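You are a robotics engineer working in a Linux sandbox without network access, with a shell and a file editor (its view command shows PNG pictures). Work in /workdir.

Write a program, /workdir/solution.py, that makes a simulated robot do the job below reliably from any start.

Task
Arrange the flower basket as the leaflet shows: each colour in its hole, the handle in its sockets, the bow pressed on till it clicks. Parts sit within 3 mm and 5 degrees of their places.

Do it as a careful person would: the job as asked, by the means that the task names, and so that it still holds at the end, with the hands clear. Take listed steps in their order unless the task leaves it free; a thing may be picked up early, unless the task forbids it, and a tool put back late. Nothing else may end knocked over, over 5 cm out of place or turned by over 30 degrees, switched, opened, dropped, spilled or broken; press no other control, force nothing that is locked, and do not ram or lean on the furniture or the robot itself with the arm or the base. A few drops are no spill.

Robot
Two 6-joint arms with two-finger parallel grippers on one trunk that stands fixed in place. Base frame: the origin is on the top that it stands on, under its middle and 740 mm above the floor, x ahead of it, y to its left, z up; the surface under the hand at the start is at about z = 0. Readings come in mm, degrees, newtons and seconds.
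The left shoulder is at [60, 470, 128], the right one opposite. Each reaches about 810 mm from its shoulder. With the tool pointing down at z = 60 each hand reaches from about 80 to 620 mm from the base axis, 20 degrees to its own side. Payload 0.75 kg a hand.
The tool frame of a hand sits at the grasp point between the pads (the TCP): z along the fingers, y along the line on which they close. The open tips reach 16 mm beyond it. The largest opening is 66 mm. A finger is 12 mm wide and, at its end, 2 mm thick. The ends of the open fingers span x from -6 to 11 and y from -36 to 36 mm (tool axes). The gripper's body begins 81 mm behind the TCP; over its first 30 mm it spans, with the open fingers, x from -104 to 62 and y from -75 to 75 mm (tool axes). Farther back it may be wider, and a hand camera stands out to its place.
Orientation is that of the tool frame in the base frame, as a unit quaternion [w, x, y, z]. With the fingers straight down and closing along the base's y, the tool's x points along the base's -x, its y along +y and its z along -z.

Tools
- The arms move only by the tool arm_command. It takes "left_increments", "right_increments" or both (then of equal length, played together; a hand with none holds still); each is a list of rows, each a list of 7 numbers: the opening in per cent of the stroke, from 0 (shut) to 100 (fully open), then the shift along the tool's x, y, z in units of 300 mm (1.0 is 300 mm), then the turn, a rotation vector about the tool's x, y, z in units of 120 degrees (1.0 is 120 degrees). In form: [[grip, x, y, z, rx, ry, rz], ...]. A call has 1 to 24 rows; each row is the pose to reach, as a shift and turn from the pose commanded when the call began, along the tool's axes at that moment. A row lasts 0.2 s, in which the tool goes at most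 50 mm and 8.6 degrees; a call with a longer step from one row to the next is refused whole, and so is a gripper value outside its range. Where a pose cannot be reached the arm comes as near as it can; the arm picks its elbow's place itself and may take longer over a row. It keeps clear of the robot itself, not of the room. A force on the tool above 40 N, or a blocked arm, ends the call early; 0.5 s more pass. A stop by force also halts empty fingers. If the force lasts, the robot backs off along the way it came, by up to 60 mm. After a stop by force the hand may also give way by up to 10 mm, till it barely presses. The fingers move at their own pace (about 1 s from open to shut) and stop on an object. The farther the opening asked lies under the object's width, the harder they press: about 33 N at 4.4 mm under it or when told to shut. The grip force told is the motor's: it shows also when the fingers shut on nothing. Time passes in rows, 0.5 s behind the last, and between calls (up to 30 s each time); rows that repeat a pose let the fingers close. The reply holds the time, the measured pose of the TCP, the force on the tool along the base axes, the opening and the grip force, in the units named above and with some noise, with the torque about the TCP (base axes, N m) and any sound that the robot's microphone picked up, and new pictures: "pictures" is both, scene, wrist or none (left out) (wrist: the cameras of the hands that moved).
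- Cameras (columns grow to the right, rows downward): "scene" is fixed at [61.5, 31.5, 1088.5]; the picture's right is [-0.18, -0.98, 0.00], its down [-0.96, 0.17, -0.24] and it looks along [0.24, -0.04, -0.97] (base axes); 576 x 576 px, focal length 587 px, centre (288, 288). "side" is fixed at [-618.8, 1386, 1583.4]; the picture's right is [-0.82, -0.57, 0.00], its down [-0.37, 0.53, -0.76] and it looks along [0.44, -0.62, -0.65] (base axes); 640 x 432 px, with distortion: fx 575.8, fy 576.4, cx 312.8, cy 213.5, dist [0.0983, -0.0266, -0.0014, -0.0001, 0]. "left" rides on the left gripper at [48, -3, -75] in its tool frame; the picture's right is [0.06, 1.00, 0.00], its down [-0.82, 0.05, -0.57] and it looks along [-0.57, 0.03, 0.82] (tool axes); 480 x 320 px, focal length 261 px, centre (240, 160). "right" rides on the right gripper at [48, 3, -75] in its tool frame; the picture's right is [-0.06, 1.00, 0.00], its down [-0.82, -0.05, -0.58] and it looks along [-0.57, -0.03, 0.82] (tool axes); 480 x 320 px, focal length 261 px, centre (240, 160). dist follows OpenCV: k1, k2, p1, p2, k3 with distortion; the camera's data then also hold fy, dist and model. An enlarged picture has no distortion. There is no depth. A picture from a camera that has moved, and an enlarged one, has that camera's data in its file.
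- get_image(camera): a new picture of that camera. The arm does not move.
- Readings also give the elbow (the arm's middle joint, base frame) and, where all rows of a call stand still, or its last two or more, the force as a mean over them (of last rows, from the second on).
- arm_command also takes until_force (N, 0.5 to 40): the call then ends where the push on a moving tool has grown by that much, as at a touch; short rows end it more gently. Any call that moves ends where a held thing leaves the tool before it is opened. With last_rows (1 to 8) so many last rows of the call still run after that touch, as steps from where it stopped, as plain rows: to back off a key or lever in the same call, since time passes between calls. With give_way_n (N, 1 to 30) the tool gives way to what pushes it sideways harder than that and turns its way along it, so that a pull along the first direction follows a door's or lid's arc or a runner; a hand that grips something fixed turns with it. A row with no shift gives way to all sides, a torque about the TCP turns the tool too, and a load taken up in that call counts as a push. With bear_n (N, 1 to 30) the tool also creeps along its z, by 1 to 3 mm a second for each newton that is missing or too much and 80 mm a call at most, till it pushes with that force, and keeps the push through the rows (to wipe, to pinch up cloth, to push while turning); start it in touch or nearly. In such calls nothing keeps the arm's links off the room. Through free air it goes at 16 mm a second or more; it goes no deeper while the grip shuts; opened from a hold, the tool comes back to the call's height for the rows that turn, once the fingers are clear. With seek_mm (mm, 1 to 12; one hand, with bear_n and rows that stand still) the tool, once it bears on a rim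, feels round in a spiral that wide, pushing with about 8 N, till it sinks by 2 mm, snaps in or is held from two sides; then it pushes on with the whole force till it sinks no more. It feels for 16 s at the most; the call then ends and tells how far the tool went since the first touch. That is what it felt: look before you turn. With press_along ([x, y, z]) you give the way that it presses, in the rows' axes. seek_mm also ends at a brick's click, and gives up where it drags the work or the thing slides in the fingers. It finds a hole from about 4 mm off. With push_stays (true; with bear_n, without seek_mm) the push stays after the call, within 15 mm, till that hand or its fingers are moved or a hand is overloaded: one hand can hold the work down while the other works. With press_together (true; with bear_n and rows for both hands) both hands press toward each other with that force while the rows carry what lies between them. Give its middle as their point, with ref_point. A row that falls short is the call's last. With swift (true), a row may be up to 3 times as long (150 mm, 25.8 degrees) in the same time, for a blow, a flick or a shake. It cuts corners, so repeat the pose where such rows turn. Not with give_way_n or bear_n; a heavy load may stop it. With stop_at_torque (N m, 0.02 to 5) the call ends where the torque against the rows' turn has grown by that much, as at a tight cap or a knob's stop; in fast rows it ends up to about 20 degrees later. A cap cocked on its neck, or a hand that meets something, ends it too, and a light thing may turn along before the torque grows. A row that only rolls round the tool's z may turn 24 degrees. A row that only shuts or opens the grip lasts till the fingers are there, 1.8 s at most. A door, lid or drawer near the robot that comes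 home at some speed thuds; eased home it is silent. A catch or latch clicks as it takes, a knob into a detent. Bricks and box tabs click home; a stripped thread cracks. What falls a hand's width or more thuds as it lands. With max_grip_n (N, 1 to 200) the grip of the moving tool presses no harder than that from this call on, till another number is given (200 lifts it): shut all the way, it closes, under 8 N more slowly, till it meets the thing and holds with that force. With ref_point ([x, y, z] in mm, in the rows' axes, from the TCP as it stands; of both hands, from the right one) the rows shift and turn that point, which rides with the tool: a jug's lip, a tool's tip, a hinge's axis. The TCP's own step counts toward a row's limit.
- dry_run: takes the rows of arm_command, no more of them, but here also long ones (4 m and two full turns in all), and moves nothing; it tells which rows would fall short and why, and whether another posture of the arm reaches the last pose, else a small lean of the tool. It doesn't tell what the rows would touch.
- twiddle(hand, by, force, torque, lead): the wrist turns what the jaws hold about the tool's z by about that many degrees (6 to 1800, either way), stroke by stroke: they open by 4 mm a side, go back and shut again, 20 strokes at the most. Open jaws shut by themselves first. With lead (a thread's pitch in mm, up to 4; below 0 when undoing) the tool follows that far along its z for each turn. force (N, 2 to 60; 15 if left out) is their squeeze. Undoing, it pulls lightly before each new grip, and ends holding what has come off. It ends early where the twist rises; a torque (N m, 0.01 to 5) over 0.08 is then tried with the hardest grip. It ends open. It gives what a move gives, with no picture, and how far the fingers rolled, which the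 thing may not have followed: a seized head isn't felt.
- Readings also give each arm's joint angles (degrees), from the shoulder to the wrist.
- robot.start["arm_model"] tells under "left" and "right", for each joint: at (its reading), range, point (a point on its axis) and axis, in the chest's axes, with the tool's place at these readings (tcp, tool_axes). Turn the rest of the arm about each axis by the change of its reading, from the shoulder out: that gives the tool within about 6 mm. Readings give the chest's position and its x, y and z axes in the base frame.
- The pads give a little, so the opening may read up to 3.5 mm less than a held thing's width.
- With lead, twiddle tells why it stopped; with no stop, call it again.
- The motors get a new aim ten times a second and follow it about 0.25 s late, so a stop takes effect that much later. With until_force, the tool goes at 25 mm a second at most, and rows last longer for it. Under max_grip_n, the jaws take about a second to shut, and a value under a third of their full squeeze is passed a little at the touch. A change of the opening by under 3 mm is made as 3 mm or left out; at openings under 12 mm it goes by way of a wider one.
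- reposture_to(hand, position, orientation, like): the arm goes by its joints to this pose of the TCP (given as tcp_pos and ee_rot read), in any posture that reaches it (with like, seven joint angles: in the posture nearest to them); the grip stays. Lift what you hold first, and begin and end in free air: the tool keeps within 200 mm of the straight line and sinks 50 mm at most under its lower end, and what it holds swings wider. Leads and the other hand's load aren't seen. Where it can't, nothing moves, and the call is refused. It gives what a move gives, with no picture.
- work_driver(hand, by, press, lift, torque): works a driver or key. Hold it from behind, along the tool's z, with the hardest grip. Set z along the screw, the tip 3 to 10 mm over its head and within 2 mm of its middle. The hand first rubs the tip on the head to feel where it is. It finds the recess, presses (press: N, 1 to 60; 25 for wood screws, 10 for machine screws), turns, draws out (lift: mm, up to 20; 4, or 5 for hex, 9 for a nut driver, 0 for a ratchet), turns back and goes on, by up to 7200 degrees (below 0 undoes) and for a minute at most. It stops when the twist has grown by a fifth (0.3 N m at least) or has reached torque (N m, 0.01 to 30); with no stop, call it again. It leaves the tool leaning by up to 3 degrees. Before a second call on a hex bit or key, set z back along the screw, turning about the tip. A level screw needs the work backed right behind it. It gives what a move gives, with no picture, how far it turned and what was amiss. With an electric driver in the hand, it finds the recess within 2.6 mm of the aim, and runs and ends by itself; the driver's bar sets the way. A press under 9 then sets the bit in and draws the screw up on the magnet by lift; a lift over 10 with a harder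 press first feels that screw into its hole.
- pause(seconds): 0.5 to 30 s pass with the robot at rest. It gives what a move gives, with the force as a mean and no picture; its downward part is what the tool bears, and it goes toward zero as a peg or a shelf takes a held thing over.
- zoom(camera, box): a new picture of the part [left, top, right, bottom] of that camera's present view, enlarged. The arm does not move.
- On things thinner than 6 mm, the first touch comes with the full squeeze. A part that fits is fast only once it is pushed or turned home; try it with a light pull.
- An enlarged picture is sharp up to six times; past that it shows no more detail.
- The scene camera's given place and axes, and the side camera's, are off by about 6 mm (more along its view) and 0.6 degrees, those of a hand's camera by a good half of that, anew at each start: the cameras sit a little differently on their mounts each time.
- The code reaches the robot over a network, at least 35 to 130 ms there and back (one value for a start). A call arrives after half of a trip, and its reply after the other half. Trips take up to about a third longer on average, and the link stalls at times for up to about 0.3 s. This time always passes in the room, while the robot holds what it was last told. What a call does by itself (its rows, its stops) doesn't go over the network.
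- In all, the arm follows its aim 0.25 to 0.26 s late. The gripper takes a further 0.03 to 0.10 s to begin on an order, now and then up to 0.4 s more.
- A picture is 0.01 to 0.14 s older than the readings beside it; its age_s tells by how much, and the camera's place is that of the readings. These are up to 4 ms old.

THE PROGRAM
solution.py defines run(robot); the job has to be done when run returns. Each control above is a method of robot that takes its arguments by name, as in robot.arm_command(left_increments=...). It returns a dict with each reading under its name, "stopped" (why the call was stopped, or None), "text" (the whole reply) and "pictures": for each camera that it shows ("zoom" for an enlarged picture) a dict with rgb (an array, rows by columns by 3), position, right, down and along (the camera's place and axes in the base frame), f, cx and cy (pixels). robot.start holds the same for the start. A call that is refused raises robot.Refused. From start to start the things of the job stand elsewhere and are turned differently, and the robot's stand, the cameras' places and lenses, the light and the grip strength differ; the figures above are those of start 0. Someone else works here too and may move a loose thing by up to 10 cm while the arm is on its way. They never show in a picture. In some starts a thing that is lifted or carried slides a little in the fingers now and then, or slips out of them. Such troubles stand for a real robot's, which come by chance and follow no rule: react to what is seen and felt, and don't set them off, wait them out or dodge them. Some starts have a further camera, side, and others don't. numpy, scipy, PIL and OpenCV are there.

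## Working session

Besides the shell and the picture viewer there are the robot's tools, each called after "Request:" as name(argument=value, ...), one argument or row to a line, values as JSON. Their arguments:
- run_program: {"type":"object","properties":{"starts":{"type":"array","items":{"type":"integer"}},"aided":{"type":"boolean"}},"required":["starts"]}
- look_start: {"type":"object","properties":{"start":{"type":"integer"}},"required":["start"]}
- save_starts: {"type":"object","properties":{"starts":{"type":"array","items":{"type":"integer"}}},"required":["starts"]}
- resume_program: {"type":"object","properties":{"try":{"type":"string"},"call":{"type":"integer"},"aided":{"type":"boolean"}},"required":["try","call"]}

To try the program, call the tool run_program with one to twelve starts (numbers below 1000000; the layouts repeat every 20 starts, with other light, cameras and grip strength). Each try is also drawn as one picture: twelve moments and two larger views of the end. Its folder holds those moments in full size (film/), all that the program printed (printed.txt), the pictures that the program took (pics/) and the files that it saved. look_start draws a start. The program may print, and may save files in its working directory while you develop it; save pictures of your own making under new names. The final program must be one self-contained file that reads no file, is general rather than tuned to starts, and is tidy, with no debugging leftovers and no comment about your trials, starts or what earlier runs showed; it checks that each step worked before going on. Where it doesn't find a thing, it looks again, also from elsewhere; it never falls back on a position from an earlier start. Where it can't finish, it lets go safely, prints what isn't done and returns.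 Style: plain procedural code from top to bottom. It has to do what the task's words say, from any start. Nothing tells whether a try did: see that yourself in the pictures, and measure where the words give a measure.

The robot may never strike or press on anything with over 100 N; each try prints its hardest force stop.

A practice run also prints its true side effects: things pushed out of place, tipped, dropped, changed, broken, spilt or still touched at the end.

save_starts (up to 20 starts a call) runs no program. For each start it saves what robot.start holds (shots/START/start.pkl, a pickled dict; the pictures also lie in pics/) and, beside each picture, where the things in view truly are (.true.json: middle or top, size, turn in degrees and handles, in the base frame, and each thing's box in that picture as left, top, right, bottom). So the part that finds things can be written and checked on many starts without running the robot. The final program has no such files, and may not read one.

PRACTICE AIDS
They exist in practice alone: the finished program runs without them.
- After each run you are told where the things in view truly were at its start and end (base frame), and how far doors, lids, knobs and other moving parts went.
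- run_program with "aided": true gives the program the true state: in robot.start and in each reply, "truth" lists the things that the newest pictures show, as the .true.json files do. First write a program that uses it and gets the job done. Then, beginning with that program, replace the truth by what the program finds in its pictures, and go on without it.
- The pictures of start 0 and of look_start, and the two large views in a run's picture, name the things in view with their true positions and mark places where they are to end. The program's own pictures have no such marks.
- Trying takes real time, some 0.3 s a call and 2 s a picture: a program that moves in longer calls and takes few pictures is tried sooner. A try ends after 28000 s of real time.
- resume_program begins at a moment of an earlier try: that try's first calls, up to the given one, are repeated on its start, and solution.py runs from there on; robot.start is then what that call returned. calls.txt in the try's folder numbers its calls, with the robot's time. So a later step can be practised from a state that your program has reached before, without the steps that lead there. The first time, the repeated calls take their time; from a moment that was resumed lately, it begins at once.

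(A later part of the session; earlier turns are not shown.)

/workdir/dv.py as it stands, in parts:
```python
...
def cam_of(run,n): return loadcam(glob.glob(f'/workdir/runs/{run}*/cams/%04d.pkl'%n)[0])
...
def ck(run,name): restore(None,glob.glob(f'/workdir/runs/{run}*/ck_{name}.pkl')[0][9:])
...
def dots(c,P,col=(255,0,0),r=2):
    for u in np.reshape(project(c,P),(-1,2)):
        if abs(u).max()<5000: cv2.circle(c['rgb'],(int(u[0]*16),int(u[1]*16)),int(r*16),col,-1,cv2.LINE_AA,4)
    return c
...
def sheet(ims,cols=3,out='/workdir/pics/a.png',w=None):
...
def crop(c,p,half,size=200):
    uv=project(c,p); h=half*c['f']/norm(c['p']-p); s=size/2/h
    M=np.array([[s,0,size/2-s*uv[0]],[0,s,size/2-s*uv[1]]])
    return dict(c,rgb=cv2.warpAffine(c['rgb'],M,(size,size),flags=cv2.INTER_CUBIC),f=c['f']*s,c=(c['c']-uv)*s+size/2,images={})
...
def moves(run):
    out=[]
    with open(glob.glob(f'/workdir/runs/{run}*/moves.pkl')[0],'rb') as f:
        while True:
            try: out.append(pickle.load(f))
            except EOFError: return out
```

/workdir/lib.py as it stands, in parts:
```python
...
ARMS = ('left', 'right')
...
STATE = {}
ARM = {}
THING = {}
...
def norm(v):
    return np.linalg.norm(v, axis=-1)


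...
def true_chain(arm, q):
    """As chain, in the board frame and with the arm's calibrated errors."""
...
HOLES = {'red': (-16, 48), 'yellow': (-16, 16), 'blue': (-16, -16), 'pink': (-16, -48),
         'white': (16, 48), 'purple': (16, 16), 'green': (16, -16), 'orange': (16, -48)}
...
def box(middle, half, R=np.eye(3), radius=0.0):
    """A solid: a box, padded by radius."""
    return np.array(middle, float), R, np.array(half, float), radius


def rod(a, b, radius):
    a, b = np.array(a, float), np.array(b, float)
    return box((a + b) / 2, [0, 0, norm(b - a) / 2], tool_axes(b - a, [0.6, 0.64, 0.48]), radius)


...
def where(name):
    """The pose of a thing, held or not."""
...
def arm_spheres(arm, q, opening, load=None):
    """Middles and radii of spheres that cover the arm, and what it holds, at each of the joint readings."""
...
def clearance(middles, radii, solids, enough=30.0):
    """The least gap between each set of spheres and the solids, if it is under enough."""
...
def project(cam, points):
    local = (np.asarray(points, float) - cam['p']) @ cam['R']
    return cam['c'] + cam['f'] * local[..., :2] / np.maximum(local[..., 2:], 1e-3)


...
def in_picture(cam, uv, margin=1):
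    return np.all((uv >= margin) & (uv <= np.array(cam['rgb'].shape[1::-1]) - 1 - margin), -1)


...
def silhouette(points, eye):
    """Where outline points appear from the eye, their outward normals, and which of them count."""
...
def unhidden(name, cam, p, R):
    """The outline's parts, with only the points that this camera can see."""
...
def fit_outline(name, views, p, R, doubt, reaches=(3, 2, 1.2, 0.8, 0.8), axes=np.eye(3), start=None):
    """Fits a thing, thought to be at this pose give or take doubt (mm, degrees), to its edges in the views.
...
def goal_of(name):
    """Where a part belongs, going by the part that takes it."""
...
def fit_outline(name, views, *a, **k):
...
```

```bash
cd /workdir && du -sh runs/025* && for s in 20 25; do echo == $s; ./lg 025_start$s 'TROUBLE|CHECKP|missing|find' 150 | head -50; done
```

```text
6.1G	runs/025_start20
1.9G	runs/025_start21
267M	runs/025_start23
2.0G	runs/025_start24
6.7G	runs/025_start25
2.1G	runs/025_start27
2.1G	runs/025_start29
1.9G	runs/025_start30
== 20
[108 99s] find leaflet 0.75 [187.35   5.67   0.02] [-0.  0.  1.]
[114 99s] missing basket False
[114 99s] find basket 0.83 [-0.34  0.22 44.53] [-0. -0.  1.]
[114 99s] missing block False
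[114 99s] find block 0.9 [-48.15 274.88  41.46] [-0.01  0.    1.  ]
[114 99s] missing red False
[114 99s] find red 0.74 [ 45.55 390.26  17.01] [-0.98  0.15  0.14]
[114 99s] missing yellow False
[114 99s] find yellow 0.52 [ 137.77 -354.23   17.21] [ 0.71 -0.69  0.14]
[114 99s] missing blue False
[114 99s] find blue 0.75 [  81.62 -393.84   17.14] [0.54 0.8  0.24]
[114 99s] missing pink False
[114 99s] find pink 0.7 [  34.43 -172.14   16.85] [ 0.61 -0.78  0.14]
[114 99s] missing white False
[114 99s] find white 0.67 [ 76.39 220.23  98.52] [0.01 0.01 1.  ]
[114 99s] missing purple False
[114 99s] find purple 0.48 [  75.79 -275.01  100.37] [-0.04  0.02  1.  ]
[114 99s] missing green False
[114 99s] find green 0.64 [ 72.66 328.09 100.16] [-0.09 -0.04  1.  ]
[114 99s] missing orange False
[114 99s] find orange 0.49 [  76.47 -164.91   98.  ] [ 0.01 -0.01  1.  ]
[114 99s] missing handle False
[114 99s] find handle 0.7 [ -35.39 -250.01  169.08] [-0.01  0.    1.  ]
[114 99s] missing bow False
[114 99s] find bow 0.83 [-257.27 -161.18   -0.38] [-0.08  0.02  1.  ]
[120 99s] CHECKPOINT block real 262s
[151 181s] CHECKPOINT block_over real 306s
[170 192s] CHECKPOINT block_in real 322s
[189 216s] CHECKPOINT red real 350s
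[210 248s] TROUBLE the red slipped out of the fingers
[218 255s] missing red False
[260 325s] find red 0.52 [217.74 325.25  10.92] [-0.99 -0.06  0.14]
[260 325s] CHECKPOINT red real 446s
[286 366s] CHECKPOINT red_over real 480s
[305 377s] CHECKPOINT red_in real 501s
[326 401s] CHECKPOINT yellow real 531s
[354 448s] CHECKPOINT yellow_over real 568s
[372 457s] CHECKPOINT yellow_in real 583s
[392 484s] CHECKPOINT blue real 614s
[420 536s] CHECKPOINT blue_over real 653s
[438 546s] CHECKPOINT blue_in real 670s
[459 572s] CHECKPOINT pink real 702s
[545 710s] TROUBLE the pink slipped out of the fingers
[553 716s] missing pink False
[595 786s] find pink 0.64 [-138.7    -6.03   16.99] [-0.23  0.96  0.13]
[595 786s] CHECKPOINT pink real 903s
[621 836s] CHECKPOINT pink_over real 951s
[639 846s] CHECKPOINT pink_in real 968s
[658 867s] CHECKPOINT white real 996s
[685 908s] CHECKPOINT white_over real 1034s
== 25
[103 86s] find leaflet 0.71 [177.56   8.9    0.08] [-0.  0.  1.]
[109 86s] missing basket False
[109 86s] find basket 0.87 [ 0.08  0.29 44.53] [0. 0. 1.]
[109 86s] missing block False
[109 86s] find block 0.95 [-69.12 273.1   42.39] [-0.01 -0.01  1.  ]
[109 86s] missing red False
[109 86s] find red 0.54 [100.72 377.8   17.2 ] [-0.3  -0.92  0.24]
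[109 86s] missing yellow False
[109 86s] find yellow 0.83 [  33.82 -299.11   17.24] [0.88 0.45 0.15]
[109 86s] missing blue False
[109 86s] find blue 0.64 [ 136.57 -381.29   17.26] [-0.62 -0.74  0.25]
[109 86s] missing pink False
[109 86s] find pink 0.85 [94.9  94.91 17.63] [-0.75 -0.65  0.15]
[109 86s] missing white False
[109 86s] find white 0.57 [ 75.43 220.31 100.69] [-0.04 -0.02  1.  ]
[109 86s] missing purple False
[109 86s] find purple 0.46 [  76.69 -275.02   98.34] [-0.    0.01  1.  ]
[109 86s] missing green False
[109 86s] find green 0.6 [ 73.28 329.08  98.52] [-0.06 -0.    1.  ]
[109 86s] missing orange False
[109 86s] find orange 0.54 [  76.3  -165.11   98.1 ] [ 0.02 -0.02  1.  ]
[109 86s] missing handle False
[109 86s] find handle 0.66 [ -35.57 -249.94  170.4 ] [-0.01  0.    1.  ]
[109 86s] missing bow False
[109 86s] find bow 0.72 [-247.47 -150.93   -0.48] [-0.14  0.04  0.99]
[115 86s] CHECKPOINT block real 256s
[149 174s] CHECKPOINT block_over real 304s
[168 183s] CHECKPOINT block_in real 319s
[187 206s] CHECKPOINT red real 344s
[246 298s] CHECKPOINT red_over real 435s
[264 307s] CHECKPOINT red_in real 451s
[284 327s] CHECKPOINT yellow real 477s
[378 495s] CHECKPOINT yellow_over real 644s
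[397 506s] CHECKPOINT yellow_in real 661s
[417 532s] CHECKPOINT blue real 687s
[445 577s] CHECKPOINT blue_over real 725s
[466 589s] CHECKPOINT blue_in real 744s
[487 614s] CHECKPOINT pink real 771s
[542 700s] CHECKPOINT pink_over real 855s
[560 710s] CHECKPOINT pink_in real 871s
[581 735s] CHECKPOINT white real 902s
[610 778s] CHECKPOINT white_over real 945s
[630 789s] CHECKPOINT white_in real 964s
[650 811s] CHECKPOINT purple real 991s
[675 853s] CHECKPOINT purple_over real 1032s
[694 863s] CHECKPOINT purple_in real 1051s
[713 882s] CHECKPOINT green real 1080s
[742 928s] CHECKPOINT green_over real 1126s
[761 938s] CHECKPOINT green_in real 1141s
[781 960s] CHECKPOINT orange real 1170s
```

```bash
cd /workdir && ./lg 025_start23 . 200 | tail -32; tail -5 runs/025_start23/calls.txt
```

```text
[415 538s] travel right 9 2
[417 552s] text: right hand out of reach, approached as far as the arm can: row 11 (row 11: the arm would meet the robot's body; short by 2.0 mm and 3.0 degrees)
[418 553s] text: right hand out of reach, approached as far as the arm can: row 1 (row 1: the arm would meet the robot's body; short by 7.0 mm and 3.0 degrees)
[419 556s] text: right hand out of reach, approached as far as the arm can: row 12 (row 12: joint 6 at its end (1 is at the shoulder); short by 9.0 mm and 8.0 degrees)
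[422 561s] refit blue score 0.81 shares [0.   0.91 1.  ] p [-115.5  -289.57   17.77] z [-0.01  0.99  0.16] moved [ 0.1  -0.06  0.26] 0.23
[422 561s] TROUBLE the blue is not where it was
[422 561s] travel right 16 1
[423 564s] text: right hand out of reach, approached as far as the arm can: row 8 (row 8: joint 6 at its end (1 is at the shoulder); short by 5.0 mm and 4.0 degrees)
[424 565s] text: right hand out of reach, approached as far as the arm can: row 2 (row 2: joint 6 at its end (1 is at the shoulder); short by 35.0 mm and 3.0 degrees)
[430 565s] missing blue False
[430 565s] travel left 16 1
[432 569s] travel left 16 1
[434 572s] travel left 16 1
[436 574s] travel left 16 1
[438 577s] travel left 16 1
[440 582s] travel left 16 1
[442 584s] travel left 16 1
[444 587s] travel left 16 1
[446 591s] travel left 16 1
[448 594s] travel left 16 1
[450 597s] travel left 16 1
[451 600s] travel right 16 2
[451 600s] TROUBLE row 1 steps farther than a row can; nothing moved
[451 600s] travel right 16 2
[451 600s] TROUBLE row 1 steps farther than a row can; nothing moved
[451 600s] travel right 16 2
[451 600s] TROUBLE row 1 steps farther than a row can; nothing moved
[451 600s] travel right 16 2
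[451 600s] TROUBLE row 1 steps farther than a row can; nothing moved
[451 600s] travel right 16 2
[451 600s] TROUBLE row 1 steps farther than a row can; nothing moved
[451 600s] travel right 16 2
447 594.5 s arm_command
448 594.5 s get_image
449 597.2 s arm_command
450 597.3 s get_image
451 599.6 s arm_command
```

```bash
cd /workdir && du -sh runs/025_start21/* | sort -h | tail -3; rm -rf runs/*/pics; df -h . | tail -1; ./lg 025_start20 . 190 | awk -F'[][ ]' '$2>=815' | grep -v 'travel\|home_in' | head -60
```

```text
99M	runs/025_start21/ck_bow_over.pkl
135M	runs/025_start21/cams
136M	runs/025_start21/pics
/dev/vda        252G   23G   59G  28% /
[818 1061s] refit green score 0.77 shares [0.97 0.78] p [ 72.68 327.95  98.06] z [-0.03 -0.03  1.  ] moved [ 0.02 -0.14 -2.1 ] 3.41
[818 1061s] sits green [ 56.29 342.99 -26.86] [ 1.54 -1.38  0.01]
[818 1061s] plan green -2.53 left [2.5 0.  8. ] [-0.26 -0.   -0.97] True
[823 1070s] refit green score 0.82 shares [0.78 1.   0.73] p [ 72.81 328.01  97.86] z [-0.02 -0.03  1.  ] moved [ 0.13  0.06 -0.2 ] 0.62
[832 1080s] width 19.1
[835 1085s] load green score 0.65 shares [0.78] in hand [-0.05 -0.7   5.92] change [-1.17  1.26 -0.43] [ 1.06 -8.27 -0.22]
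[835 1085s] bring green -4.66
[842 1105s] CHECKPOINT green_over real 1309s
[845 1105s] anchor block [0.76 0.61 0.69] [ 0.19 -0.11 -0.02] [0.   0.   0.03]
[845 1105s] shifts [-0.3 -0.1 -0.1] [-0.1 -0.2  0.2] [-0.   0.3  0.1] [0.31 0.4  0.42]
[845 1105s] load green score 0.31 shares [0.   0.52 0.85] in hand [-1.47  0.27  1.91] change [-1.42  0.97 -4.01] [ 2.19  5.58 -0.31]
[845 1105s] miss [-5.09  8.92 43.66]
[855 1112s] anchor block [0.75 0.74 0.72] [0.   0.11 0.02] [-0.    0.   -0.03]
[855 1112s] shifts [-0.2 -0.1 -0.1] [ 0.1  0.1 -0.1] [ 0.1 -0.1  0. ] [0.32 0.38 0.41]
[855 1112s] load green score 0.38 shares [0.   0.74 0.8 ] in hand [-1.95  1.47 -1.83] change [-0.48  1.2  -3.74] [ 0.9  -0.01 -0.19]
[855 1112s] miss [-0.75 -0.43 35.99]
[866 1120s] anchor block [0.75 0.71 0.55] [ 0.02  0.17 -0.  ] [-0.    0.    0.08]
[866 1120s] shifts [-0.3  0.1 -0.1] [ 0.1 -0.1  0.1] [0. 0. 0.] [0.31 0.41 0.6 ]
[866 1120s] load green score 0.36 shares [0.   0.75 0.88] in hand [-2.3  1.  -3.3] change [-0.35 -0.48 -1.46] [-3.89  1.33  0.93]
[866 1120s] miss [ 5.62  2.63 27.89]
[871 1125s] anchor block [0.84 0.83 0.67] [-0.05 -0.02  0.03] [-0.    0.   -0.07]
[871 1125s] shifts [-0.4  0.1 -0.1] [ 0.1  0.1 -0.1] [ 0.2 -0.   0.2] [0.31 0.4  0.48]
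[871 1125s] load green score 0.35 shares [0.   0.81 0.87] in hand [-2.26  0.69 -3.04] change [ 0.04 -0.31  0.25] [-0.43 -0.09  0.1 ]
[871 1125s] miss [ 1.13 -0.34 38.64]
[882 1133s] anchor block [0.78 0.76 0.61] [ 0.01 -0.04 -0.01] [-0.    0.    0.03]
[882 1133s] shifts [-0.4  0.  -0.1] [-0.   0.1 -0.2] [ 0.4 -0.2  0.2] [0.31 0.39 0.46]
[882 1133s] load green score 0.35 shares [0.   0.71 0.86] in hand [-2.49  0.39 -2.9 ] change [-0.23 -0.3   0.15] [-0.24  0.47  0.06]
[882 1133s] miss [ 1.76  0.16 32.66]
[891 1139s] anchor block [0.79 0.6  0.44] [0.05 0.08 0.  ] [-0.    0.    0.02]
[891 1139s] shifts [-0.4  0.1 -0.1] [ 0. -0.  0.] [0. 0. 0.] [0.31 0.43 0.6 ]
[891 1139s] load green score 0.36 shares [0.   0.64 0.77] in hand [-2.22 -0.24 -2.66] change [ 0.27 -0.63  0.24] [-0.69  0.19  0.17]
[891 1139s] miss [ 0.31  0.38 22.65]
[891 1139s] CHECKPOINT green_in real 1370s
[897 1146s] down [-0.68 -0.38  2.76] [ 3.4 -4.8  1.2]
[903 1150s] refit green score 0.59 shares [0.   0.81 0.78] p [ 13.03 -14.56 125.92] z [-0.04  0.01  1.  ] moved [-0.47  1.42 -1.73] 1.03
[903 1150s] sits green [-3.61  0.27  0.98] [-0.4 -2.1  0. ]
[912 1164s] missing purple True
[954 1235s] find purple 0.74 [ 12.52  14.42 125.73] [-0.06  0.    1.  ]
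[954 1235s] CHECKPOINT purple real 1470s
[958 1245s] refit purple score 0.78 shares [0.88 0.94] p [ 14.09  14.43 124.44] z [-0.04 -0.01  1.  ] moved [ 1.57  0.01 -1.29] 1.53
[958 1245s] sits purple [-2.5  -2.73 -0.48] [ 0.76 -1.72  0.01]
[965 1250s] missing purple True
[1007 1322s] find purple 0.72 [ 13.1   13.93 125.98] [-0.04 -0.02  1.  ]
[1007 1322s] CHECKPOINT purple real 1542s
[1011 1332s] refit purple score 0.76 shares [0.82 0.94] p [ 13.9   14.03 124.63] z [-0.03 -0.02  1.  ] moved [ 0.81  0.09 -1.35] 0.62
[1011 1332s] sits purple [-2.7  -3.14 -0.28] [ 1.07 -1.66  0.01]
[1018 1338s] missing purple True
[1060 1409s] find purple 0.73 [ 12.57  14.3  125.48] [-0.06 -0.02  1.  ]
[1060 1409s] CHECKPOINT purple real 1613s
[1064 1419s] refit purple score 0.78 shares [0.86 0.91] p [ 14.17  13.96 124.17] z [-0.03 -0.02  1.  ] moved [ 1.6  -0.34 -1.31] 1.81
[1064 1419s] sits purple [-2.43 -3.21 -0.74] [ 1.11 -1.24  0.01]
[1071 1425s] missing purple True
[1113 1496s] find purple 0.71 [ 12.58  14.29 126.66] [-0.05 -0.01  1.  ]
[1113 1496s] CHECKPOINT purple real 1685s
[1117 1506s] refit purple score 0.77 shares [0.86 0.9 ] p [ 13.99  14.03 124.06] z [-0.03 -0.02  1.  ] moved [ 1.41 -0.27 -2.59] 1.04
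[1117 1506s] sits purple [-2.61 -3.14 -0.85] [ 1.03 -1.69  0.01]
[1124 1512s] missing purple True
[1166 1583s] find purple 0.76 [ 13.13  14.16 124.9 ] [-0.04 -0.01  1.  ]
[1166 1583s] CHECKPOINT purple real 1750s
[1170 1593s] refit purple score 0.77 shares [0.83 0.94] p [ 14.07  14.13 124.41] z [-0.03 -0.02  1.  ] moved [ 0.94 -0.03 -0.49] 0.87
```

```bash
cd /workdir && ./lg 025_start25 . 190 | awk -F'[][ ]' '$2>=905' | grep -v 'travel\|home_in\|shifts\|anchor\|load' | head -50
```

```text
[912 1106s] miss [ 0.87 -1.67 19.56 -0.66 -1.68 19.1 ]
[918 1111s] miss [ 1.94  0.46 44.01 -0.01  0.45 43.75]
[923 1113s] miss [ 0.22  0.39 42.39  0.6   0.39 43.27]
[939 1123s] miss [-0.12 -0.22 21.84  0.61 -0.22 22.49]
[949 1129s] miss [-0.45 -0.07 11.44  0.65 -0.09 13.34]
[949 1129s] CHECKPOINT handle_in real 1390s
[953 1133s] down [-0.07  2.4   0.04 -0.58  2.38  2.24] [-0.2 -0.2  7.5]
[960 1137s] refit handle score 0.64 shares [0.98 0.84 0.86 0.86] p [  0.06  -0.23 187.45] z [ 0. -0.  1.] moved [ 0.02 -1.1   1.56] 0.63
[960 1137s] sits handle [-0.26 -0.98  2.69] [ 0.2   0.05 -0.56]
[969 1151s] CHECKPOINT bow real 1420s
[973 1157s] refit bow score 0.76 shares [0.92 0.92] p [-247.83 -150.55   -0.25] z [ 0.02 -0.01  1.  ] moved [-0.36  0.38  0.23] 9.66
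[973 1157s] sits bow [-248.16 -151.31 -190.02] [  0.4    1.17 -16.31]
[973 1157s] plan bow -3.85 right [-0.8   0.   18.66] [ 0.42 -0.   -0.91] True
[978 1163s] refit bow score 0.82 shares [1.   0.91 0.92] p [-247.75 -150.48    0.18] z [ 0.02 -0.01  1.  ] moved [0.08 0.07 0.42] 0.12
[989 1173s] width 13.8
[992 1176s] bring bow -1.63
[999 1192s] CHECKPOINT bow_over real 1458s
[1002 1192s] miss [-0.37 -0.   18.58]
[1009 1196s] miss [-0.15  0.51 13.14]
[1018 1202s] miss [-0.63 -0.01  4.56]
[1018 1202s] CHECKPOINT bow_in real 1478s
[1019 1203s] down [-0.67  0.34  3.06] [3.2 4.2 1.4]
[1021 1205s] press 4 [ 0.45 -1.03 -1.5 ] [-0.43 -0.43  0.12] [3.1 7.1 7. ] 13.8
[1022 1206s] press 7 [-0.79 -0.75 -1.69] [-0.75 -1.13  0.39] [2.7 6.9 9.2] 13.8
[1023 1207s] text: heard: snap
[1023 1207s] press 10 [-2.27 -1.9  -2.12] [-1.19 -1.1   0.62] [ 0.2  5.9 11.1] 13.8
[1030 1212s] refit bow score 0.77 shares [0.96 1.   0.92] p [ -0.25   0.26 190.11] z [ 0. -0.  1.] moved [ 0.14  2.61 -2.1 ] 0.41
[1030 1212s] sits bow [-0.19  0.6  -0.06] [ 0.18 -0.09  0.49]
[1039 1225s] missing blue True
[1081 1292s] find blue 0.55 [-17.88 -18.    97.32] [0.   0.03 1.  ]
[1081 1292s] CHECKPOINT blue real 1564s
[1086 1303s] refit blue score 0.55 shares [0.94 0.72] p [-16.67 -15.93  97.76] z [0.02 0.03 1.  ] moved [1.21 2.06 0.45] 0.95
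[1086 1303s] sits blue [-1.14  0.28  0.99] [-1.43  1.23 -0.  ]
[1094 1311s] missing blue True
[1136 1377s] find blue 0.51 [-18.49 -17.33  97.88] [0.   0.02 1.  ]
[1136 1377s] CHECKPOINT blue real 1631s
[1141 1388s] refit blue score 0.54 shares [0.95 0.78] p [-16.99 -16.69  98.24] z [0.03 0.03 1.  ] moved [1.49 0.63 0.36] 1.59
[1141 1388s] sits blue [-1.46 -0.47  1.47] [-1.63  1.81 -0.  ]
[1149 1396s] missing blue True
[1191 1463s] find blue 0.51 [-17.34 -17.38  97.37] [0.02 0.06 1.  ]
[1191 1463s] CHECKPOINT blue real 1703s
[1196 1474s] refit blue score 0.54 shares [0.93 0.76] p [-16.76 -16.57  97.44] z [0.   0.01 1.  ] moved [0.58 0.81 0.07] 2.74
[1196 1474s] sits blue [-1.23 -0.35  0.67] [-0.74  0.2  -0.  ]
[1204 1482s] missing blue True
[1246 1550s] find blue 0.53 [-17.52 -16.67  97.88] [0.02 0.07 1.  ]
[1246 1550s] CHECKPOINT blue real 1770s
[1251 1561s] refit blue score 0.55 shares [0.95 0.82] p [-16.63 -16.44  97.53] z [0.05 0.03 1.  ] moved [ 0.88  0.24 -0.35] 2.9
[1251 1561s] sits blue [-1.1  -0.22  0.76] [-1.77  3.26 -0.  ]
[1259 1569s] missing blue True
[1301 1637s] find blue 0.5 [-17.42 -16.1   96.44] [-0.03  0.03  1.  ]
```

```bash
cd /workdir && rm -f runs/025_*/ck_*_in.pkl runs/0[01]*/ck_*_in.pkl; ./lg 025_start23 . 200 | awk -F'[][ ]' '$2>=378 && $2<=417' | cut -c1-170; python3 -c "
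from dv import *
for m in moves('025_start23'):
    if 414<=m['n']<=425:
        print(m['n'],m['arm'],'q0',m['q0'].round(0),'q',m['q'].round(0),'last aim',m['aims'][-1].round(0),len(m['aims']))
        if m['n']==417: print(m['aims'][[0,5,9,10,11,12,15,20,-1]].round(0))
"; grep -h 'out of reach' runs/025*/log.txt | wc -l
```

```text
[383 481s] CHECKPOINT blue real 627s
[384 481s] travel right 16 1
[387 487s] refit blue score 0.81 shares [0.92 0.98] p [   0.81 -308.85   17.37] z [0.03 0.99 0.16] moved [-0.12  0.07 -0.06] 1.76
[387 487s] sits blue [  14.89 -292.95  -80.2 ] [-80.41   2.01   2.48]
[387 487s] plan blue -20.7 right [36.48 -0.   19.4 ] [ 0.98 -0.    0.17] False
[388 501s] travel right 16 2
[392 507s] refit blue score 0.85 shares [0.97 0.91 1.  ] p [   0.69 -308.96   17.33] z [0.03 0.99 0.17] moved [-0.12 -0.1  -0.03] 0.09
[398 513s] home_in 0 [ 0.17 -0.25  0.86] [-0.49  0.45 -0.31]
[399 514s] width 3.4
[402 517s] load blue score 0.69 shares [0.9] in hand [35.71 -0.3  19.84] change [ 0.42 -0.07 -0.17] [-0.01 -1.55  0.06]
[402 517s] lay blue -8.5 [-115. -290.   18.]
[402 517s] travel right 16 3
[407 526s] home_in 0 [0.06 0.25 0.16] [ 0.14  0.46 -0.05]
[411 531s] travel right 16 2
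[414 534s] refit blue score 0.8 shares [0.91 1.  ] p [-115.6  -289.51   17.51] z [-0.01  0.99  0.15] moved [-0.72  0.25 -0.73] 0.64
[414 534s] plan blue -5.9 right [2.5 0.  8. ] [-0.71 -0.   -0.71] True
[415 538s] travel right 9 2
[417 552s] text: right hand out of reach, approached as far as the arm can: row 11 (row 11: the arm would meet the robot's body; short by 2.0 mm and 3.0 degrees)
415 right q0 [  4.  -7. 140.  40.  64. 144.] q [  4.  -6. 140.  40.  64. 145.] last aim [  4.  -7. 140.  41.  64. 145.] 1
418 right q0 [  4.  -6. 140.  40.  64. 145.] q [ 45. -14. 141.   8.  81.  52.] last aim [ 62.  12. 116. -20.  84. -21.] 55
420 right q0 [ 45. -14. 141.   8.  81.  52.] q [ 58. -27. 151.  17.  72.  89.] last aim [ 63.  14. 116. -20.  83. -20.] 45
424 right q0 [ 58. -27. 151.  17.  72.  89.] q [ 84. -21. 140.   2.  67. 175.] last aim [-12. -24. 103.  -0.  85.  -0.] 30
6
```

```bash
cd /workdir && for s in 21 24 27 29 30 23; do echo == $s; ./lg 025_start$s 'TROUBLE|missing.*True|STOPPED|text|plan' 130 | grep -v 'plan.*True' | head -40; done; echo == 25; ./lg 025_start25 'TROUBLE|missing.*True|STOPPED|text' 130 | head -8
```

```text
== 21
[178 214s] plan red -11.8 left [2.5 0.  8. ] [ 0.94 -0.    0.34] False
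[356 438s] plan blue -15.24 right [2.5 0.  8. ] [-0.64 -0.67 -0.37] False
[454 578s] plan pink -11.97 left [2.5 0.  8. ] [-0.94 -0.   -0.34] False
[986 1216s] text: heard: snap
== 24
[229 291s] plan purple -12.32 right [2.5 0.  8. ] [ 0.77 -0.   -0.64] False
[259 334s] plan yellow -16.09 right [2.5 0.  8. ] [ 0.91 -0.26  0.33] False
[425 554s] plan pink -12.83 right [2.5 0.  8. ] [ 0.94 -0.   -0.34] False
[441 578s] STOPPED stopped in row 10 (right hand): the held thing left the tool; the commanded pose is now the measured one
[441 578s] text: heard: thud | stopped in row 10 (right hand): the held thing left the tool; the commanded pose is now the measure
[441 578s] TROUBLE the pink slipped out of the fingers
[962 1184s] text: heard: snap
== 27
[182 210s] TROUBLE a straight move lies out of reach
[239 288s] plan red -17.95 left [-17.68  -0.     8.85] [-0.98 -0.   -0.17] False
[318 397s] TROUBLE the red does not sit in its place
[410 512s] plan blue -12.93 right [2.5 0.  8. ] [ 0.98 -0.   -0.17] False
[501 642s] plan pink -15.09 right [2.5 0.  8. ] [-0.74  0.67 -0.  ] False
[681 873s] TROUBLE the purple cannot be fitted as it is held
[694 889s] text: heard: thud
[700 896s] TROUBLE the purple is not where it was
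[753 980s] plan purple -16.34 right [2.5 0.  8. ] [-0.73  0.67 -0.13] False
[865 1137s] TROUBLE the green cannot be fitted as it is held
[884 1161s] TROUBLE the green is not where it was
[937 1246s] plan green -15.67 left [22.73 -0.   19.68] [ 0.94 -0.    0.34] False
[1180 1553s] missing purple True
[1233 1640s] missing white True
[1275 1712s] missing purple True
[1297 1742s] missing purple True
[1350 1828s] missing purple True
[1403 1914s] missing purple True
[1456 1999s] missing purple True
[1509 2084s] missing purple True
[1562 2169s] missing purple True
[1615 2255s] missing white True
[1657 2326s] missing purple True
[1679 2354s] missing purple True
[1732 2439s] missing purple True
[1785 2524s] missing white True
[1827 2596s] missing purple True
[1897 2682s] text: heard: snap
[1913 2702s] missing white True
== 29
[335 385s] plan purple -12.19 right [2.5 0.  8. ] [ 0.77 -0.   -0.64] False
[366 436s] plan blue -15.06 right [2.5 0.  8. ] [ 0.91 -0.26  0.33] False
[929 1145s] text: heard: snap
[945 1165s] missing blue True
[1000 1256s] missing blue True
== 30
[200 231s] plan red -13.94 left [2.5 0.  8. ] [-0.95  0.26  0.17] False
[295 363s] plan yellow -11.79 right [2.5 0.  8. ] [ 0.98 -0.   -0.17] False
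[392 496s] plan blue -11.51 right [2.5 0.  8. ] [ 1. -0. -0.] False
[489 629s] plan pink -13.04 left [2.5 0.  8. ] [ 0.87 -0.   -0.5 ] False
[994 1238s] text: heard: snap
== 23
[193 235s] plan red -11.29 left [2.5 0.  8. ] [ 0.98 -0.   -0.17] False
[292 362s] plan yellow -12.47 right [2.5 0.  8. ] [ 1. -0. -0.] False
[387 487s] plan blue -20.7 right [36.48 -0.   19.4 ] [ 0.98 -0.    0.17] False
[417 552s] text: right hand out of reach, approached as far as the arm can: row 11 (row 11: the arm would meet the robot's body; s
[418 553s] text: right hand out of reach, approached as far as the arm can: row 1 (row 1: the arm would meet the robot's body; sho
[419 556s] text: right hand out of reach, approached as far as the arm can: row 12 (row 12: joint 6 at its end (1 is at the should
[422 561s] TROUBLE the blue is not where it was
[423 564s] text: right hand out of reach, approached as far as the arm can: row 8 (row 8: joint 6 at its end (1 is at the shoulder
[424 565s] text: right hand out of reach, approached as far as the arm can: row 2 (row 2: joint 6 at its end (1 is at the shoulder
[451 600s] TROUBLE row 1 steps farther than a row can; nothing moved
[451 600s] TROUBLE row 1 steps farther than a row can; nothing moved
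[451 600s] TROUBLE row 1 steps farther than a row can; nothing moved
[451 600s] TROUBLE row 1 steps farther than a row can; nothing moved
[451 600s] TROUBLE row 1 steps farther than a row can; nothing moved
== 25
[1023 1207s] text: heard: snap
[1039 1225s] missing blue True
[1094 1311s] missing blue True
[1149 1396s] missing blue True
[1204 1482s] missing blue True
[1259 1569s] missing blue True
[1314 1656s] missing blue True
[1369 1741s] missing blue True
```

```bash
cd /workdir && cat > t37.py <<'E'
from dv import *
ck('025_start23','blue')
arm='right'
def own(arm,q,op):
    m,r=arm_spheres(arm,q,op); m=m[:,:-11]; r=r[:-11]
    foot=ARM[arm]['base'][0]*[1,1,0]
    rad=norm((m-foot)[...,:2])-r
    _,_,P,A=true_chain(arm,np.atleast_2d(q))
    # distance to upper arm axis
    out=[]
    for i in range(len(m)):
        up=clearance(m[i:i+1],r,[rod(P[i,0],P[i,2],0)],300.)[0]
        k=rad[i].argmin()
        out.append((rad[i,k],m[i,k,2],up,clearance(m[i:i+1],r,[rod(foot,foot+100*Z,68),box(foot,[70,70,0],radius=36)],300.)[0],clearance(m[i:i+1],r,[rod(STATE['pole'],STATE['pole']+1000*Z,28)],500.)[0]))
    return np.array(out)
print(STATE['pole'],ARM[arm]['base'][0])
for m in moves('025_start23'):
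    if m['n']==418:
        for k in range(20,42,2): print(k,m['aims'][k].round(0),own(arm,m['aims'][k],32).round(0))
# closest approach in all other runs
import glob
res=[]
for run in ['025_start%d'%s for s in (21,24,27,29,30)]+['023_start%d'%s for s in (1,2,5,8,12,13)]:
    ck(run,'block')
    for a in ARMS:
        Q=np.vstack([m['aims'] for m in moves(run) if m['arm']==a]); Q=Q[Q[:,2]>120][::2]
        if len(Q):
            o=own(a,Q,32); k=o[:,3].argmin(); k2=o[:,2].argmin(); print(run,a,Q[k].round(0),o[k].round(0),'|',Q[k2].round(0),o[k2].round(0))
E
python3 t37.py
```

```text
[-352.  -20.    0.] [-292. -490.  128.]
20 [ 25. -11. 140.  24.  72.  99.] [[137. 173. 125.  85. 312.]]
22 [ 26. -11. 140.  23.  73.  95.] [[133. 173. 122.  81. 310.]]
24 [ 29. -12. 140.  21.  74.  90.] [[128. 172. 117.  75. 301.]]
26 [ 32. -12. 140.  19.  75.  84.] [[123. 171. 113.  68. 292.]]
28 [ 35. -13. 141.  16.  77.  75.] [[121. 170. 111.  61. 286.]]
30 [ 39. -14. 141.  13.  78.  67.] [[117. 180. 107.  55. 284.]]
32 [ 43. -14. 141.  10.  80.  58.] [[115. 180. 106.  51. 270.]]
34 [ 47. -15. 141.   7.  81.  49.] [[117. 181. 109.  48. 256.]]
36 [ 50. -16. 141.   4.  83.  41.] [[121. 182. 109.  47. 246.]]
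38 [ 54. -17. 140.   1.  84.  32.] [[124.  83. 114.  51. 239.]]
40 [ 57. -13. 137.  -3.  85.  22.] [[139.  82. 129.  56. 232.]]
025_start21 left [ -22.   -6.  145.  -86.   37. -102.] [174.  98. 171.  75. 308.] | [ -20.   -6.  147.  -90.   36. -114.] [171. 100. 165.  78. 322.]
025_start21 right [  -8.   20.  132.   77.   65. -147.] [227.  65. 214. 127. 456.] | [-19. -59. 128.  56.  88. 101.] [  3. 440. 172. 136. 345.]
025_start24 left [  5.   0. 144. -79.  64. -81.] [167.  80. 162.  82. 409.] | [  5.   0. 144. -79.  64. -81.] [167.  80. 162.  82. 409.]
025_start24 right [ 13.  11. 127.  53.  75.  99.] [212.  96. 196. 120. 330.] | [-15. -57. 125.  55.  86. 104.] [ 20. 454. 183. 157. 337.]
025_start27 left [-27.  -9. 133.  -6.  76. -27.] [163. 168. 170.  67. 324.] | [-16.  -9. 134. -20.  73. -51.] [142. 168. 149.  82. 353.]
025_start27 right [ 50.   4. 122.  10.  86. -19.] [191. 170. 189.  87. 219.] | [-14. -56. 122.  49. 101.  53.] [  8. 468. 171. 165. 347.]
025_start29 left [-21.  12. 127. -72.  70. -85.] [224.  81. 226. 113. 302.] | [-77.   6. 126.  48.  86. -15.] [207. 176. 197. 128. 139.]
025_start29 right [ 12.  14. 123.  50.  76.  92.] [215.  95. 206. 126. 343.] | [-12. -58. 125.  52.  84.  98.] [  3. 450. 179. 147. 336.]
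025_start30 left [  5.   8. 133. -56.  85.  -0.] [181. 116. 182. 114. 379.] | [  5.   8. 133. -56.  85.  -0.] [181. 116. 182. 114. 379.]
025_start30 right [ 21.  12. 125.  38.  83. -16.] [206. 143. 196. 101. 299.] | [-20. -51. 124.  57.  95.  78.] [ 37. 451. 176. 167. 358.]
023_start1 left [-76.   2. 131.  44.  83. -15.] [204. 176. 182. 124. 162.] | [-76.   2. 131.  44.  83. -15.] [204. 176. 182. 124. 162.]
023_start1 right [ 46.  -8. 144.  -3.  30.   3.] [183. 220. 177.  93. 262.] | [-17. -56. 121.  51. 102.  50.] [ 16. 470. 170. 170. 345.]
023_start2 left [  7.   3. 140. -48.  88.  -2.] [143. 119. 142.  77. 361.] | [  7.   3. 140. -48.  88.  -2.] [143. 119. 142.  77. 361.]
023_start2 right [ 99.   7. 126. -15.  55. 128.] [207. 113. 210. 135.  75.] | [100.   1. 121. -13.  66. 116.] [208. 170. 205. 151.  67.]
023_start5 left [-66.  -1. 123.  25.  80.  36.] [195. 177. 187. 121. 190.] | [-83.   3. 123.  43.  93.  68.] [185. 195. 167. 137. 123.]
023_start5 right [ 49.   6. 122.  38.  78. -37.] [240. 149. 218. 168. 184.] | [ 49.   6. 122.  38.  78. -37.] [240. 149. 218. 168. 184.]
023_start8 left [ 15.   9. 129. -47.  83.  15.] [208. 100. 189. 130. 435.] | [ 15.   9. 129. -47.  83.  15.] [208. 100. 189. 130. 435.]
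023_start8 right [  51.    7.  126.   16.   59. -133.] [196. 119. 203. 109. 214.] | [-20. -52. 124.  56.  95.  84.] [ 43. 453. 173. 170. 367.]
023_start12 left [-87.  10. 132.  49.  87.  79.] [153.  85. 153.  74. 142.] | [-87.  10. 132.  49.  87.  79.] [153.  85. 153.  74. 142.]
023_start12 right [ 46.   4. 125.  37.  77. -45.] [239. 148. 204. 167. 187.] | [  90.    1.  139. -117.   49.  -80.] [237. 196. 191. 181.  67.]
023_start13 left [-30. -12. 131.  -1.  60. -88.] [175. 176. 175. 121. 361.] | [-77.  15. 123.  46.  93.  69.] [199. 155. 172. 123. 139.]
023_start13 right [ 62.   8. 126. -21.  64. -34.] [224. 113. 204. 119. 182.] | [-18. -51. 124.  55.  94.  82.] [ 50. 452. 176. 176. 354.]
```

```bash
cd /workdir && grep -h 'out of reach,' runs/01[5-9]*/log.txt runs/02[0-4]*/log.txt | cut -c1-200 | head -5; ./lg 025_start27 . 175 | awk -F'[][ ]' '($2>=165 && $2<=184) || ($2>=236 && $2<=345)' | grep -v 'travel\|shifts\|anchor'
```

```text
[170 204s] home_in 2 [-0.18  0.57  1.88 -0.16  0.57  0.96] [ 0.41 -0.18  0.01]
[173 204s] load block score 0.46 shares [0.33 0.99 0.83] in hand [ 3.96 -0.29  1.87] change [-0.06 -0.03  0.08] [ 0.01 -0.01  0.02]
[173 204s] miss [-0.5   0.53 23.3  -0.33  0.53 22.39]
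[179 210s] home_in 0 [0.16 0.11 4.22 0.24 0.11 3.79] [ 0.19 -0.56  0.03]
[182 210s] load block score 0.46 shares [0.33 1.   0.89] in hand [ 4.28 -0.18  1.69] change [ 0.32  0.11 -0.18] [ 0.26 -2.14  0.13]
[182 210s] miss [ 0.25 -0.99 12.53  0.01 -0.92 16.95]
[182 210s] TROUBLE a straight move lies out of reach
[239 288s] refit red score 0.84 shares [0.92 0.98] p [ 35.75 279.57  17.91] z [-0.1   0.98  0.17] moved [ 0.38 -1.01  0.52] 1.76
[239 288s] sits red [ 51.11 231.95 -78.74] [-79.78  -8.23  -0.04]
[239 288s] plan red -17.95 left [-17.68  -0.     8.85] [-0.98 -0.   -0.17] False
[244 307s] refit red score 0.86 shares [0.83 0.94 0.98] p [ 35.61 279.45  17.89] z [-0.1   0.98  0.17] moved [-0.14 -0.12 -0.03] 0.1
[251 314s] home_in 1 [ 0.13 -0.27  0.77] [ 0.09 -0.15 -0.13]
[252 316s] width 6.6
[255 319s] load red score 0.45 shares [0.81] in hand [-20.02  -0.    10.78] change [-2.78  0.14  1.61] [ 0.   -7.62 -0.  ]
[255 319s] lay red -6.92 [-45. 230.  18.]
[261 335s] home_in 0 [-0.39  0.03 -0.25] [ 0.28  0.33 -0.07]
[268 343s] refit red score 0.47 shares [0.97 0.08] p [-41.33 233.78  17.29] z [-0.85 -0.5   0.14] moved [ 4.08  3.71 -0.52] 1.23
[268 343s] plan red -5.28 left [2.5 0.  8. ] [-0.64 -0.   -0.77] True
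[273 352s] refit red score 0.61 shares [1.   0.96 0.08] p [-41.1  233.8   17.54] z [-0.85 -0.5   0.16] moved [0.23 0.02 0.25] 1.16
[279 358s] home_in 0 [0.29 0.5  0.75] [ 0.39  0.49 -0.05]
[280 360s] width 19.5
[283 363s] load red score 0.67 shares [0.99] in hand [2.39 0.25 7.91] change [ 0.4  -0.29  0.28] [-1.77  0.03  1.5 ]
[283 363s] bring red -1.75
[289 377s] CHECKPOINT red_over real 535s
[292 377s] load red score 0.48 shares [0.   0.97 0.88] in hand [2.51 0.52 7.47] change [ 0.12  0.28 -0.44] [ 0.19  0.41 -0.17]
[292 377s] miss [-1.15  1.01 40.03]
[296 381s] home_in 1 [-0.23  0.23 -0.59] [-0.02  0.08  0.09]
[299 381s] load red score 0.49 shares [0.   0.96 0.95] in hand [2.64 0.56 7.71] change [0.13 0.03 0.24] [ 0.11 -0.14 -0.09]
[299 381s] miss [ 0.03  0.11 31.08]
[304 387s] home_in 0 [-0.28 -1.01 -0.74] [ 0.27  0.11 -0.23]
[307 387s] load red score 0.48 shares [0.   0.95 0.84] in hand [2.58 0.33 8.  ] change [-0.06 -0.23  0.28] [-0.18  0.03  0.15]
[307 387s] miss [ 0.18 -0.82 20.02]
[307 387s] CHECKPOINT red_in real 552s
[312 392s] home_in 0 [0.17 0.44 0.1 ] [0.3  0.07 0.39]
[312 392s] down [0.17 0.44 2.1 ] [0.2 0.1 2. ]
[318 397s] refit red score 0.6 shares [0.   0.97 0.98] p [-15.13  47.4   97.22] z [-0.01 -0.12  0.99] moved [ 0.35 -0.04 -1.74] 6.84
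[318 397s] sits red [0.6  0.07 0.37] [ 7.09 -0.74  0.  ]
[318 397s] TROUBLE the red does not sit in its place
[326 407s] CHECKPOINT red real 579s
[330 414s] refit red score 0.63 shares [0.9 1. ] p [-14.88  47.65  96.88] z [-0.   -0.05  1.  ] moved [ 0.25  0.25 -0.34] 4.27
[330 414s] sits red [0.85 0.33 0.03] [ 2.87 -0.11  0.  ]
[337 419s] CHECKPOINT yellow real 594s
[341 424s] refit yellow score 0.79 shares [1. 1.] p [  95.2  -383.72   17.37] z [-0.98  0.11  0.17] moved [ 0.46  0.12 -0.39] 3.75
[341 424s] sits yellow [ 110.94 -399.05  -79.48] [ -9.14 -79.85  -0.02]
[341 424s] plan yellow -10.56 right [2.5 0.  8. ] [ 0.82 -0.   -0.57] True
```

```bash
cd /workdir && ./lg 025_start27 . 175 | awk -F'[][ ]' '($2>=120 && $2<=168) || ($2>=183 && $2<=232)' | grep -v 'travel\|shifts\|anchor\|home_in'; echo; ./lg 025_start27 . 175 | awk -F'[][ ]' '($2>=655 && $2<=700) || ($2>=745 && $2<=790)|| ($2>=845 && $2<=885)' | grep -v 'travel\|shifts\|anchor'
```

```text
[123 153s] refit block score 0.92 shares [1. 1. 1.] p [-67.89 260.02  40.82] z [-0.  0.  1.] moved [ 0.01 -0.01 -0.08] 0.17
[132 162s] width 55.4
[135 167s] load block score 0.74 shares [1.] in hand [ 2.34 -0.21  1.9 ] change [-0.04  0.03  0.32] [-0.16 -0.19 -0.21]
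[135 167s] bring block -2.67
[141 183s] CHECKPOINT block_over real 315s
[144 183s] load block score 0.48 shares [0.82 0.99 0.84] in hand [ 2.83 -0.15  2.01] change [0.5  0.06 0.11] [0.05 0.26 0.  ]
[144 183s] miss [-1.65  2.34 29.57 -1.36  2.35 28.  ]
[151 187s] load block score 0.48 shares [0.86 0.51 0.83] in hand [ 3.69 -0.81  2.38] change [ 0.85 -0.66  0.37] [0.06 0.19 0.17]
[151 187s] miss [-0.95  1.   20.69 -1.16  1.   19.44]
[159 193s] load block score 0.5 shares [0.77 1.   0.92] in hand [ 3.87 -0.07  1.7 ] change [ 0.18  0.74 -0.68] [ 0.24 -6.21 -0.23]
[159 193s] miss [ 0.2  -3.53  4.73  0.31 -2.84 18.12]
[164 198s] load block score 0.44 shares [0.33 0.99 0.78] in hand [ 4.03 -0.26  1.79] change [ 0.16 -0.19  0.09] [-0.08 -0.06  0.01]
[164 198s] miss [ 0.07  0.48 30.32  0.45  0.49 29.84]
[192 228s] CHECKPOINT block real 389s
[192 228s] bring block -2.64
[198 248s] CHECKPOINT block_over real 410s
[201 248s] load block score 0.58 shares [0.94 0.96 0.9 ] in hand [ 3.79 -0.14  4.2 ] change [-0.49  0.04  2.51] [0.1  0.49 0.09]
[201 248s] miss [-0.43  1.39 29.19 -0.21  1.39 28.73]
[207 252s] load block score 0.59 shares [0.94 1.   0.92] in hand [ 3.64 -0.25  4.25] change [-0.16 -0.1   0.05] [0.   0.03 0.  ]
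[207 252s] miss [ 0.06  0.42 22.67  0.14  0.42 22.45]
[216 258s] load block score 0.61 shares [0.94 1.   0.95] in hand [ 3.76 -0.14  4.46] change [0.13 0.1  0.22] [-0.2 -0.1 -0.1]
[216 258s] miss [-0.21 -0.34 10.59 -0.3  -0.34 11.27]
[216 258s] CHECKPOINT block_in real 425s
[220 263s] down [ 0.21 -0.24 -0.33  0.6  -0.24  0.29] [0.8 0.9 4.7]
[226 268s] refit block score 0.69 shares [0.95 1.   0.94] p [ 0.43 -0.44 63.16] z [-0. -0.  1.] moved [-0.13 -0.28  0.09] 0.14
[226 268s] sits block [ 0.19 -0.7   0.07] [ 0.19 -0.03 -0.25]

[659 840s] CHECKPOINT purple real 1049s
[663 847s] refit purple score 0.8 shares [0.77 0.78] p [  76.3  -274.62   99.83] z [0.01 0.   1.  ] moved [ 0.35  0.08 -0.78] 1.83
[663 847s] sits purple [  60.03 -290.57  -24.89] [-0.15  0.81  0.  ]
[663 847s] plan purple -2.84 right [2.5 0.  8. ] [-0.26 -0.   -0.97] True
[668 856s] refit purple score 0.84 shares [0.78 0.8  0.77] p [  76.4  -274.84   99.5 ] z [0.01 0.   1.  ] moved [ 0.1  -0.21 -0.33] 0.05
[677 867s] home_in 1 [ 0.75  0.01 -0.38] [-0.16  0.32  0.25]
[678 868s] width 19.0
[681 873s] load purple score 0.66 shares [0.91] in hand [3.   0.19 6.72] change [ 0.79 -0.22  0.61] [ 0.49 -3.89 -0.1 ]
[681 873s] bring purple -inf
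[681 873s] TROUBLE the purple cannot be fitted as it is held
[688 876s] CHECKPOINT purple real 1088s
[688 876s] lay purple -4.13 [  20.  -350.    95.9]
[693 888s] home_in 0 [-0.91 -0.12  0.07] [-0.05  0.3   0.07]
[694 889s] text: heard: thud
[700 896s] refit purple score 0.02 shares [0.   0.12] p [  19.52 -334.92   92.15] z [ 0.2  -0.05  0.98] moved [ 0.4  15.2  -3.82] 5.26
[700 896s] TROUBLE the purple is not where it was
[749 973s] find purple 0.67 [  88.69 -363.95   17.42] [ 0.96 -0.24  0.1 ]
[749 973s] CHECKPOINT purple real 1179s
[753 980s] refit purple score 0.78 shares [0.98 0.93] p [  87.56 -362.73   17.75] z [ 0.97 -0.23  0.11] moved [-1.13  1.22  0.33] 1.1
[753 980s] sits purple [  71.29 -378.68 -106.97] [19.05 81.58  0.03]
[753 980s] plan purple -16.34 right [2.5 0.  8. ] [-0.73  0.67 -0.13] False
[759 995s] refit purple score 0.79 shares [0.98 0.98 0.97] p [  87.48 -362.7    17.76] z [ 0.97 -0.23  0.11] moved [-0.08  0.03  0.01] 0.01
[766 1002s] home_in 1 [ 0.01 -0.34  0.01] [-0.25  0.27  0.  ]
[767 1004s] width 22.1
[770 1007s] load purple score 0.64 shares [0.94] in hand [2.69 0.56 7.28] change [ 0.23 -0.33  0.08] [-2.31 -2.76  6.15]
[770 1007s] lay purple -8.16 [-115. -130.   18.]
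[776 1024s] home_in 0 [ 0.37 -0.15 -0.04] [-0.24 -0.09 -0.11]
[784 1036s] refit purple score 0.5 shares [1. 1.] p [-112.36 -131.95   17.25] z [-0.99 -0.09  0.11] moved [ 2.28 -1.82 -0.71] 5.48
[784 1036s] plan purple -5.49 right [2.5 0.  8. ] [-0.71 -0.   -0.71] True
[789 1046s] refit purple score 0.66 shares [1. 1. 1.] p [-112.34 -131.89   17.24] z [-0.99 -0.09  0.11] moved [ 0.02  0.05 -0.01] 0.04
[848 1111s] refit green score 0.84 shares [0.87 0.76] p [ 72.68 328.38  98.74] z [-0.03 -0.03  1.  ] moved [-1.49 -0.5   0.97] 1.2
[848 1111s] sits green [ 56.05 344.23 -26.15] [ 1.43 -1.41  0.  ]
[848 1111s] plan green -2.6 left [2.5 0.  8. ] [-0.26 -0.   -0.97] True
[853 1122s] refit green score 0.86 shares [0.69 0.87 0.71] p [ 72.71 328.4   98.74] z [-0.03 -0.02  1.  ] moved [ 0.03  0.02 -0.  ] 0.2
[861 1130s] home_in 0 [-0.23  0.49  1.07] [-0.34  0.63  0.2 ]
[862 1132s] width 18.7
[865 1137s] load green score 0.69 shares [0.88] in hand [ 2.66 -0.32  8.09] change [0.07 0.48 0.21] [ 1.06 -7.4  -0.2 ]
[865 1137s] bring green -inf
[865 1137s] TROUBLE the green cannot be fitted as it is held
[872 1140s] CHECKPOINT green real 1379s
[872 1140s] lay green -5.13 [-10.   350.    94.96]
[877 1152s] home_in 0 [-0.67 -0.25  0.33] [0.19 0.3  0.08]
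[884 1161s] refit green score 0.03 shares [0.12 0.  ] p [ -1.32 351.27  93.41] z [-0.35  0.08  0.93] moved [ 9.32  1.53 -1.88] 28.52
[884 1161s] TROUBLE the green is not where it was
```

```bash
cd /workdir && cat > t38.py <<'E'
from dv import *
import sys
ims=[]
for run,cp,n0,n1 in (('025_start25','blue',1034,1039),('025_start29','blue',940,945),('025_start27','purple',1175,1180),('025_start20','purple',907,912)):
    ck(run,cp)
    tiles=[]
    for n in range(n0-1,n1+1):
        try: c=cam_of(run,n)
        except IndexError: continue
        if c['name']=='scene' and in_picture(c,project(c,np.array([0,0,90.])),30): tiles.append(c)
    for name in HOLES:
        if name in THING and norm(THING[name]['p'][:2])<70:
            out=[]
            for p,R in (goal_of(name),where(name)):
                out.append([(len(unhidden(name,c,p,R)[0][2]),len(unhidden(name,c,p,R)[1][2]),round(float(fit_outline(name,[c],p,R,[1,1,.5,.5,.5,.5],(1.5,1,1))[2][0]),2)) for c in tiles])
            print(run,name,out[0],out[1] if name==cp else '')
    c=crop(tiles[-1],np.array([0,0,100.]),75,600)
    for name in HOLES:
        if name in THING and norm(THING[name]['p'][:2])<70:
            p,R=goal_of(name)
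            for col,_,pts in unhidden(name,tiles[-1],p,R):
                if len(pts): dots(c,p+silhouette(pts,(c['p']-p)@R)[0]@R.T,(255,0,255),1.2)
    ims.append(c)
sheet(ims,2)
E
python3 t38.py
```

```text
025_start25 red [(19, 0, 0.9), (19, 0, 0.89)] 
025_start25 yellow [(12, 0, 0.83), (12, 0, 0.84)] 
025_start25 blue [(15, 0, 0.54), (15, 0, 0.4)] [(17, 0, 0.64), (17, 0, 0.55)]
025_start25 pink [(12, 0, 0.67), (12, 0, 0.92)] 
025_start25 white [(30, 0, 1.0), (30, 0, 1.0)] 
025_start25 purple [(30, 4, 0.73), (30, 4, 0.88)] 
025_start25 green [(29, 8, 0.72), (29, 8, 0.81)] 
025_start25 orange [(29, 12, 0.81), (29, 12, 0.81)] 
025_start29 red [(17, 0, 1.0), (17, 0, 1.0)] 
025_start29 yellow [(14, 0, 0.57), (14, 0, 0.57)] 
025_start29 blue [(17, 0, 0.55), (17, 0, 0.55)] [(15, 0, 0.57), (15, 0, 0.53)]
025_start29 pink [(12, 0, 0.4), (12, 0, 0.83)] 
025_start29 white [(30, 0, 1.0), (30, 0, 0.97)] 
025_start29 purple [(30, 0, 0.97), (30, 0, 0.97)] 
025_start29 green [(29, 0, 0.9), (29, 0, 0.93)] 
025_start29 orange [(29, 4, 0.88), (29, 4, 0.82)] 
025_start27 red [(30, 0, 1.0), (30, 0, 1.0)] 
025_start27 yellow [(30, 0, 0.93), (30, 0, 1.0)] 
025_start27 blue [(30, 0, 1.0), (30, 0, 1.0)] 
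025_start27 pink [(30, 0, 1.0), (30, 0, 1.0)] 
025_start27 white [(21, 18, 0.59), (21, 18, 0.57)] 
025_start27 purple [(21, 18, 0.43), (23, 18, 0.41)] [(18, 20, 0.77), (21, 20, 0.78)]
025_start27 green [(12, 18, 0.62), (22, 18, 0.64)] 
025_start27 orange [(4, 18, 0.77), (18, 18, 0.74)] 
025_start20 red [(30, 4, 0.84)] 
025_start20 yellow [(30, 4, 0.85)] 
025_start20 blue [(30, 4, 0.88)] 
025_start20 pink [(30, 4, 0.62)] 
025_start20 white [(30, 24, 0.93)] 
025_start20 purple [(30, 24, 0.42)] [(30, 22, 0.89)]
025_start20 green [(30, 24, 0.74)] 
```

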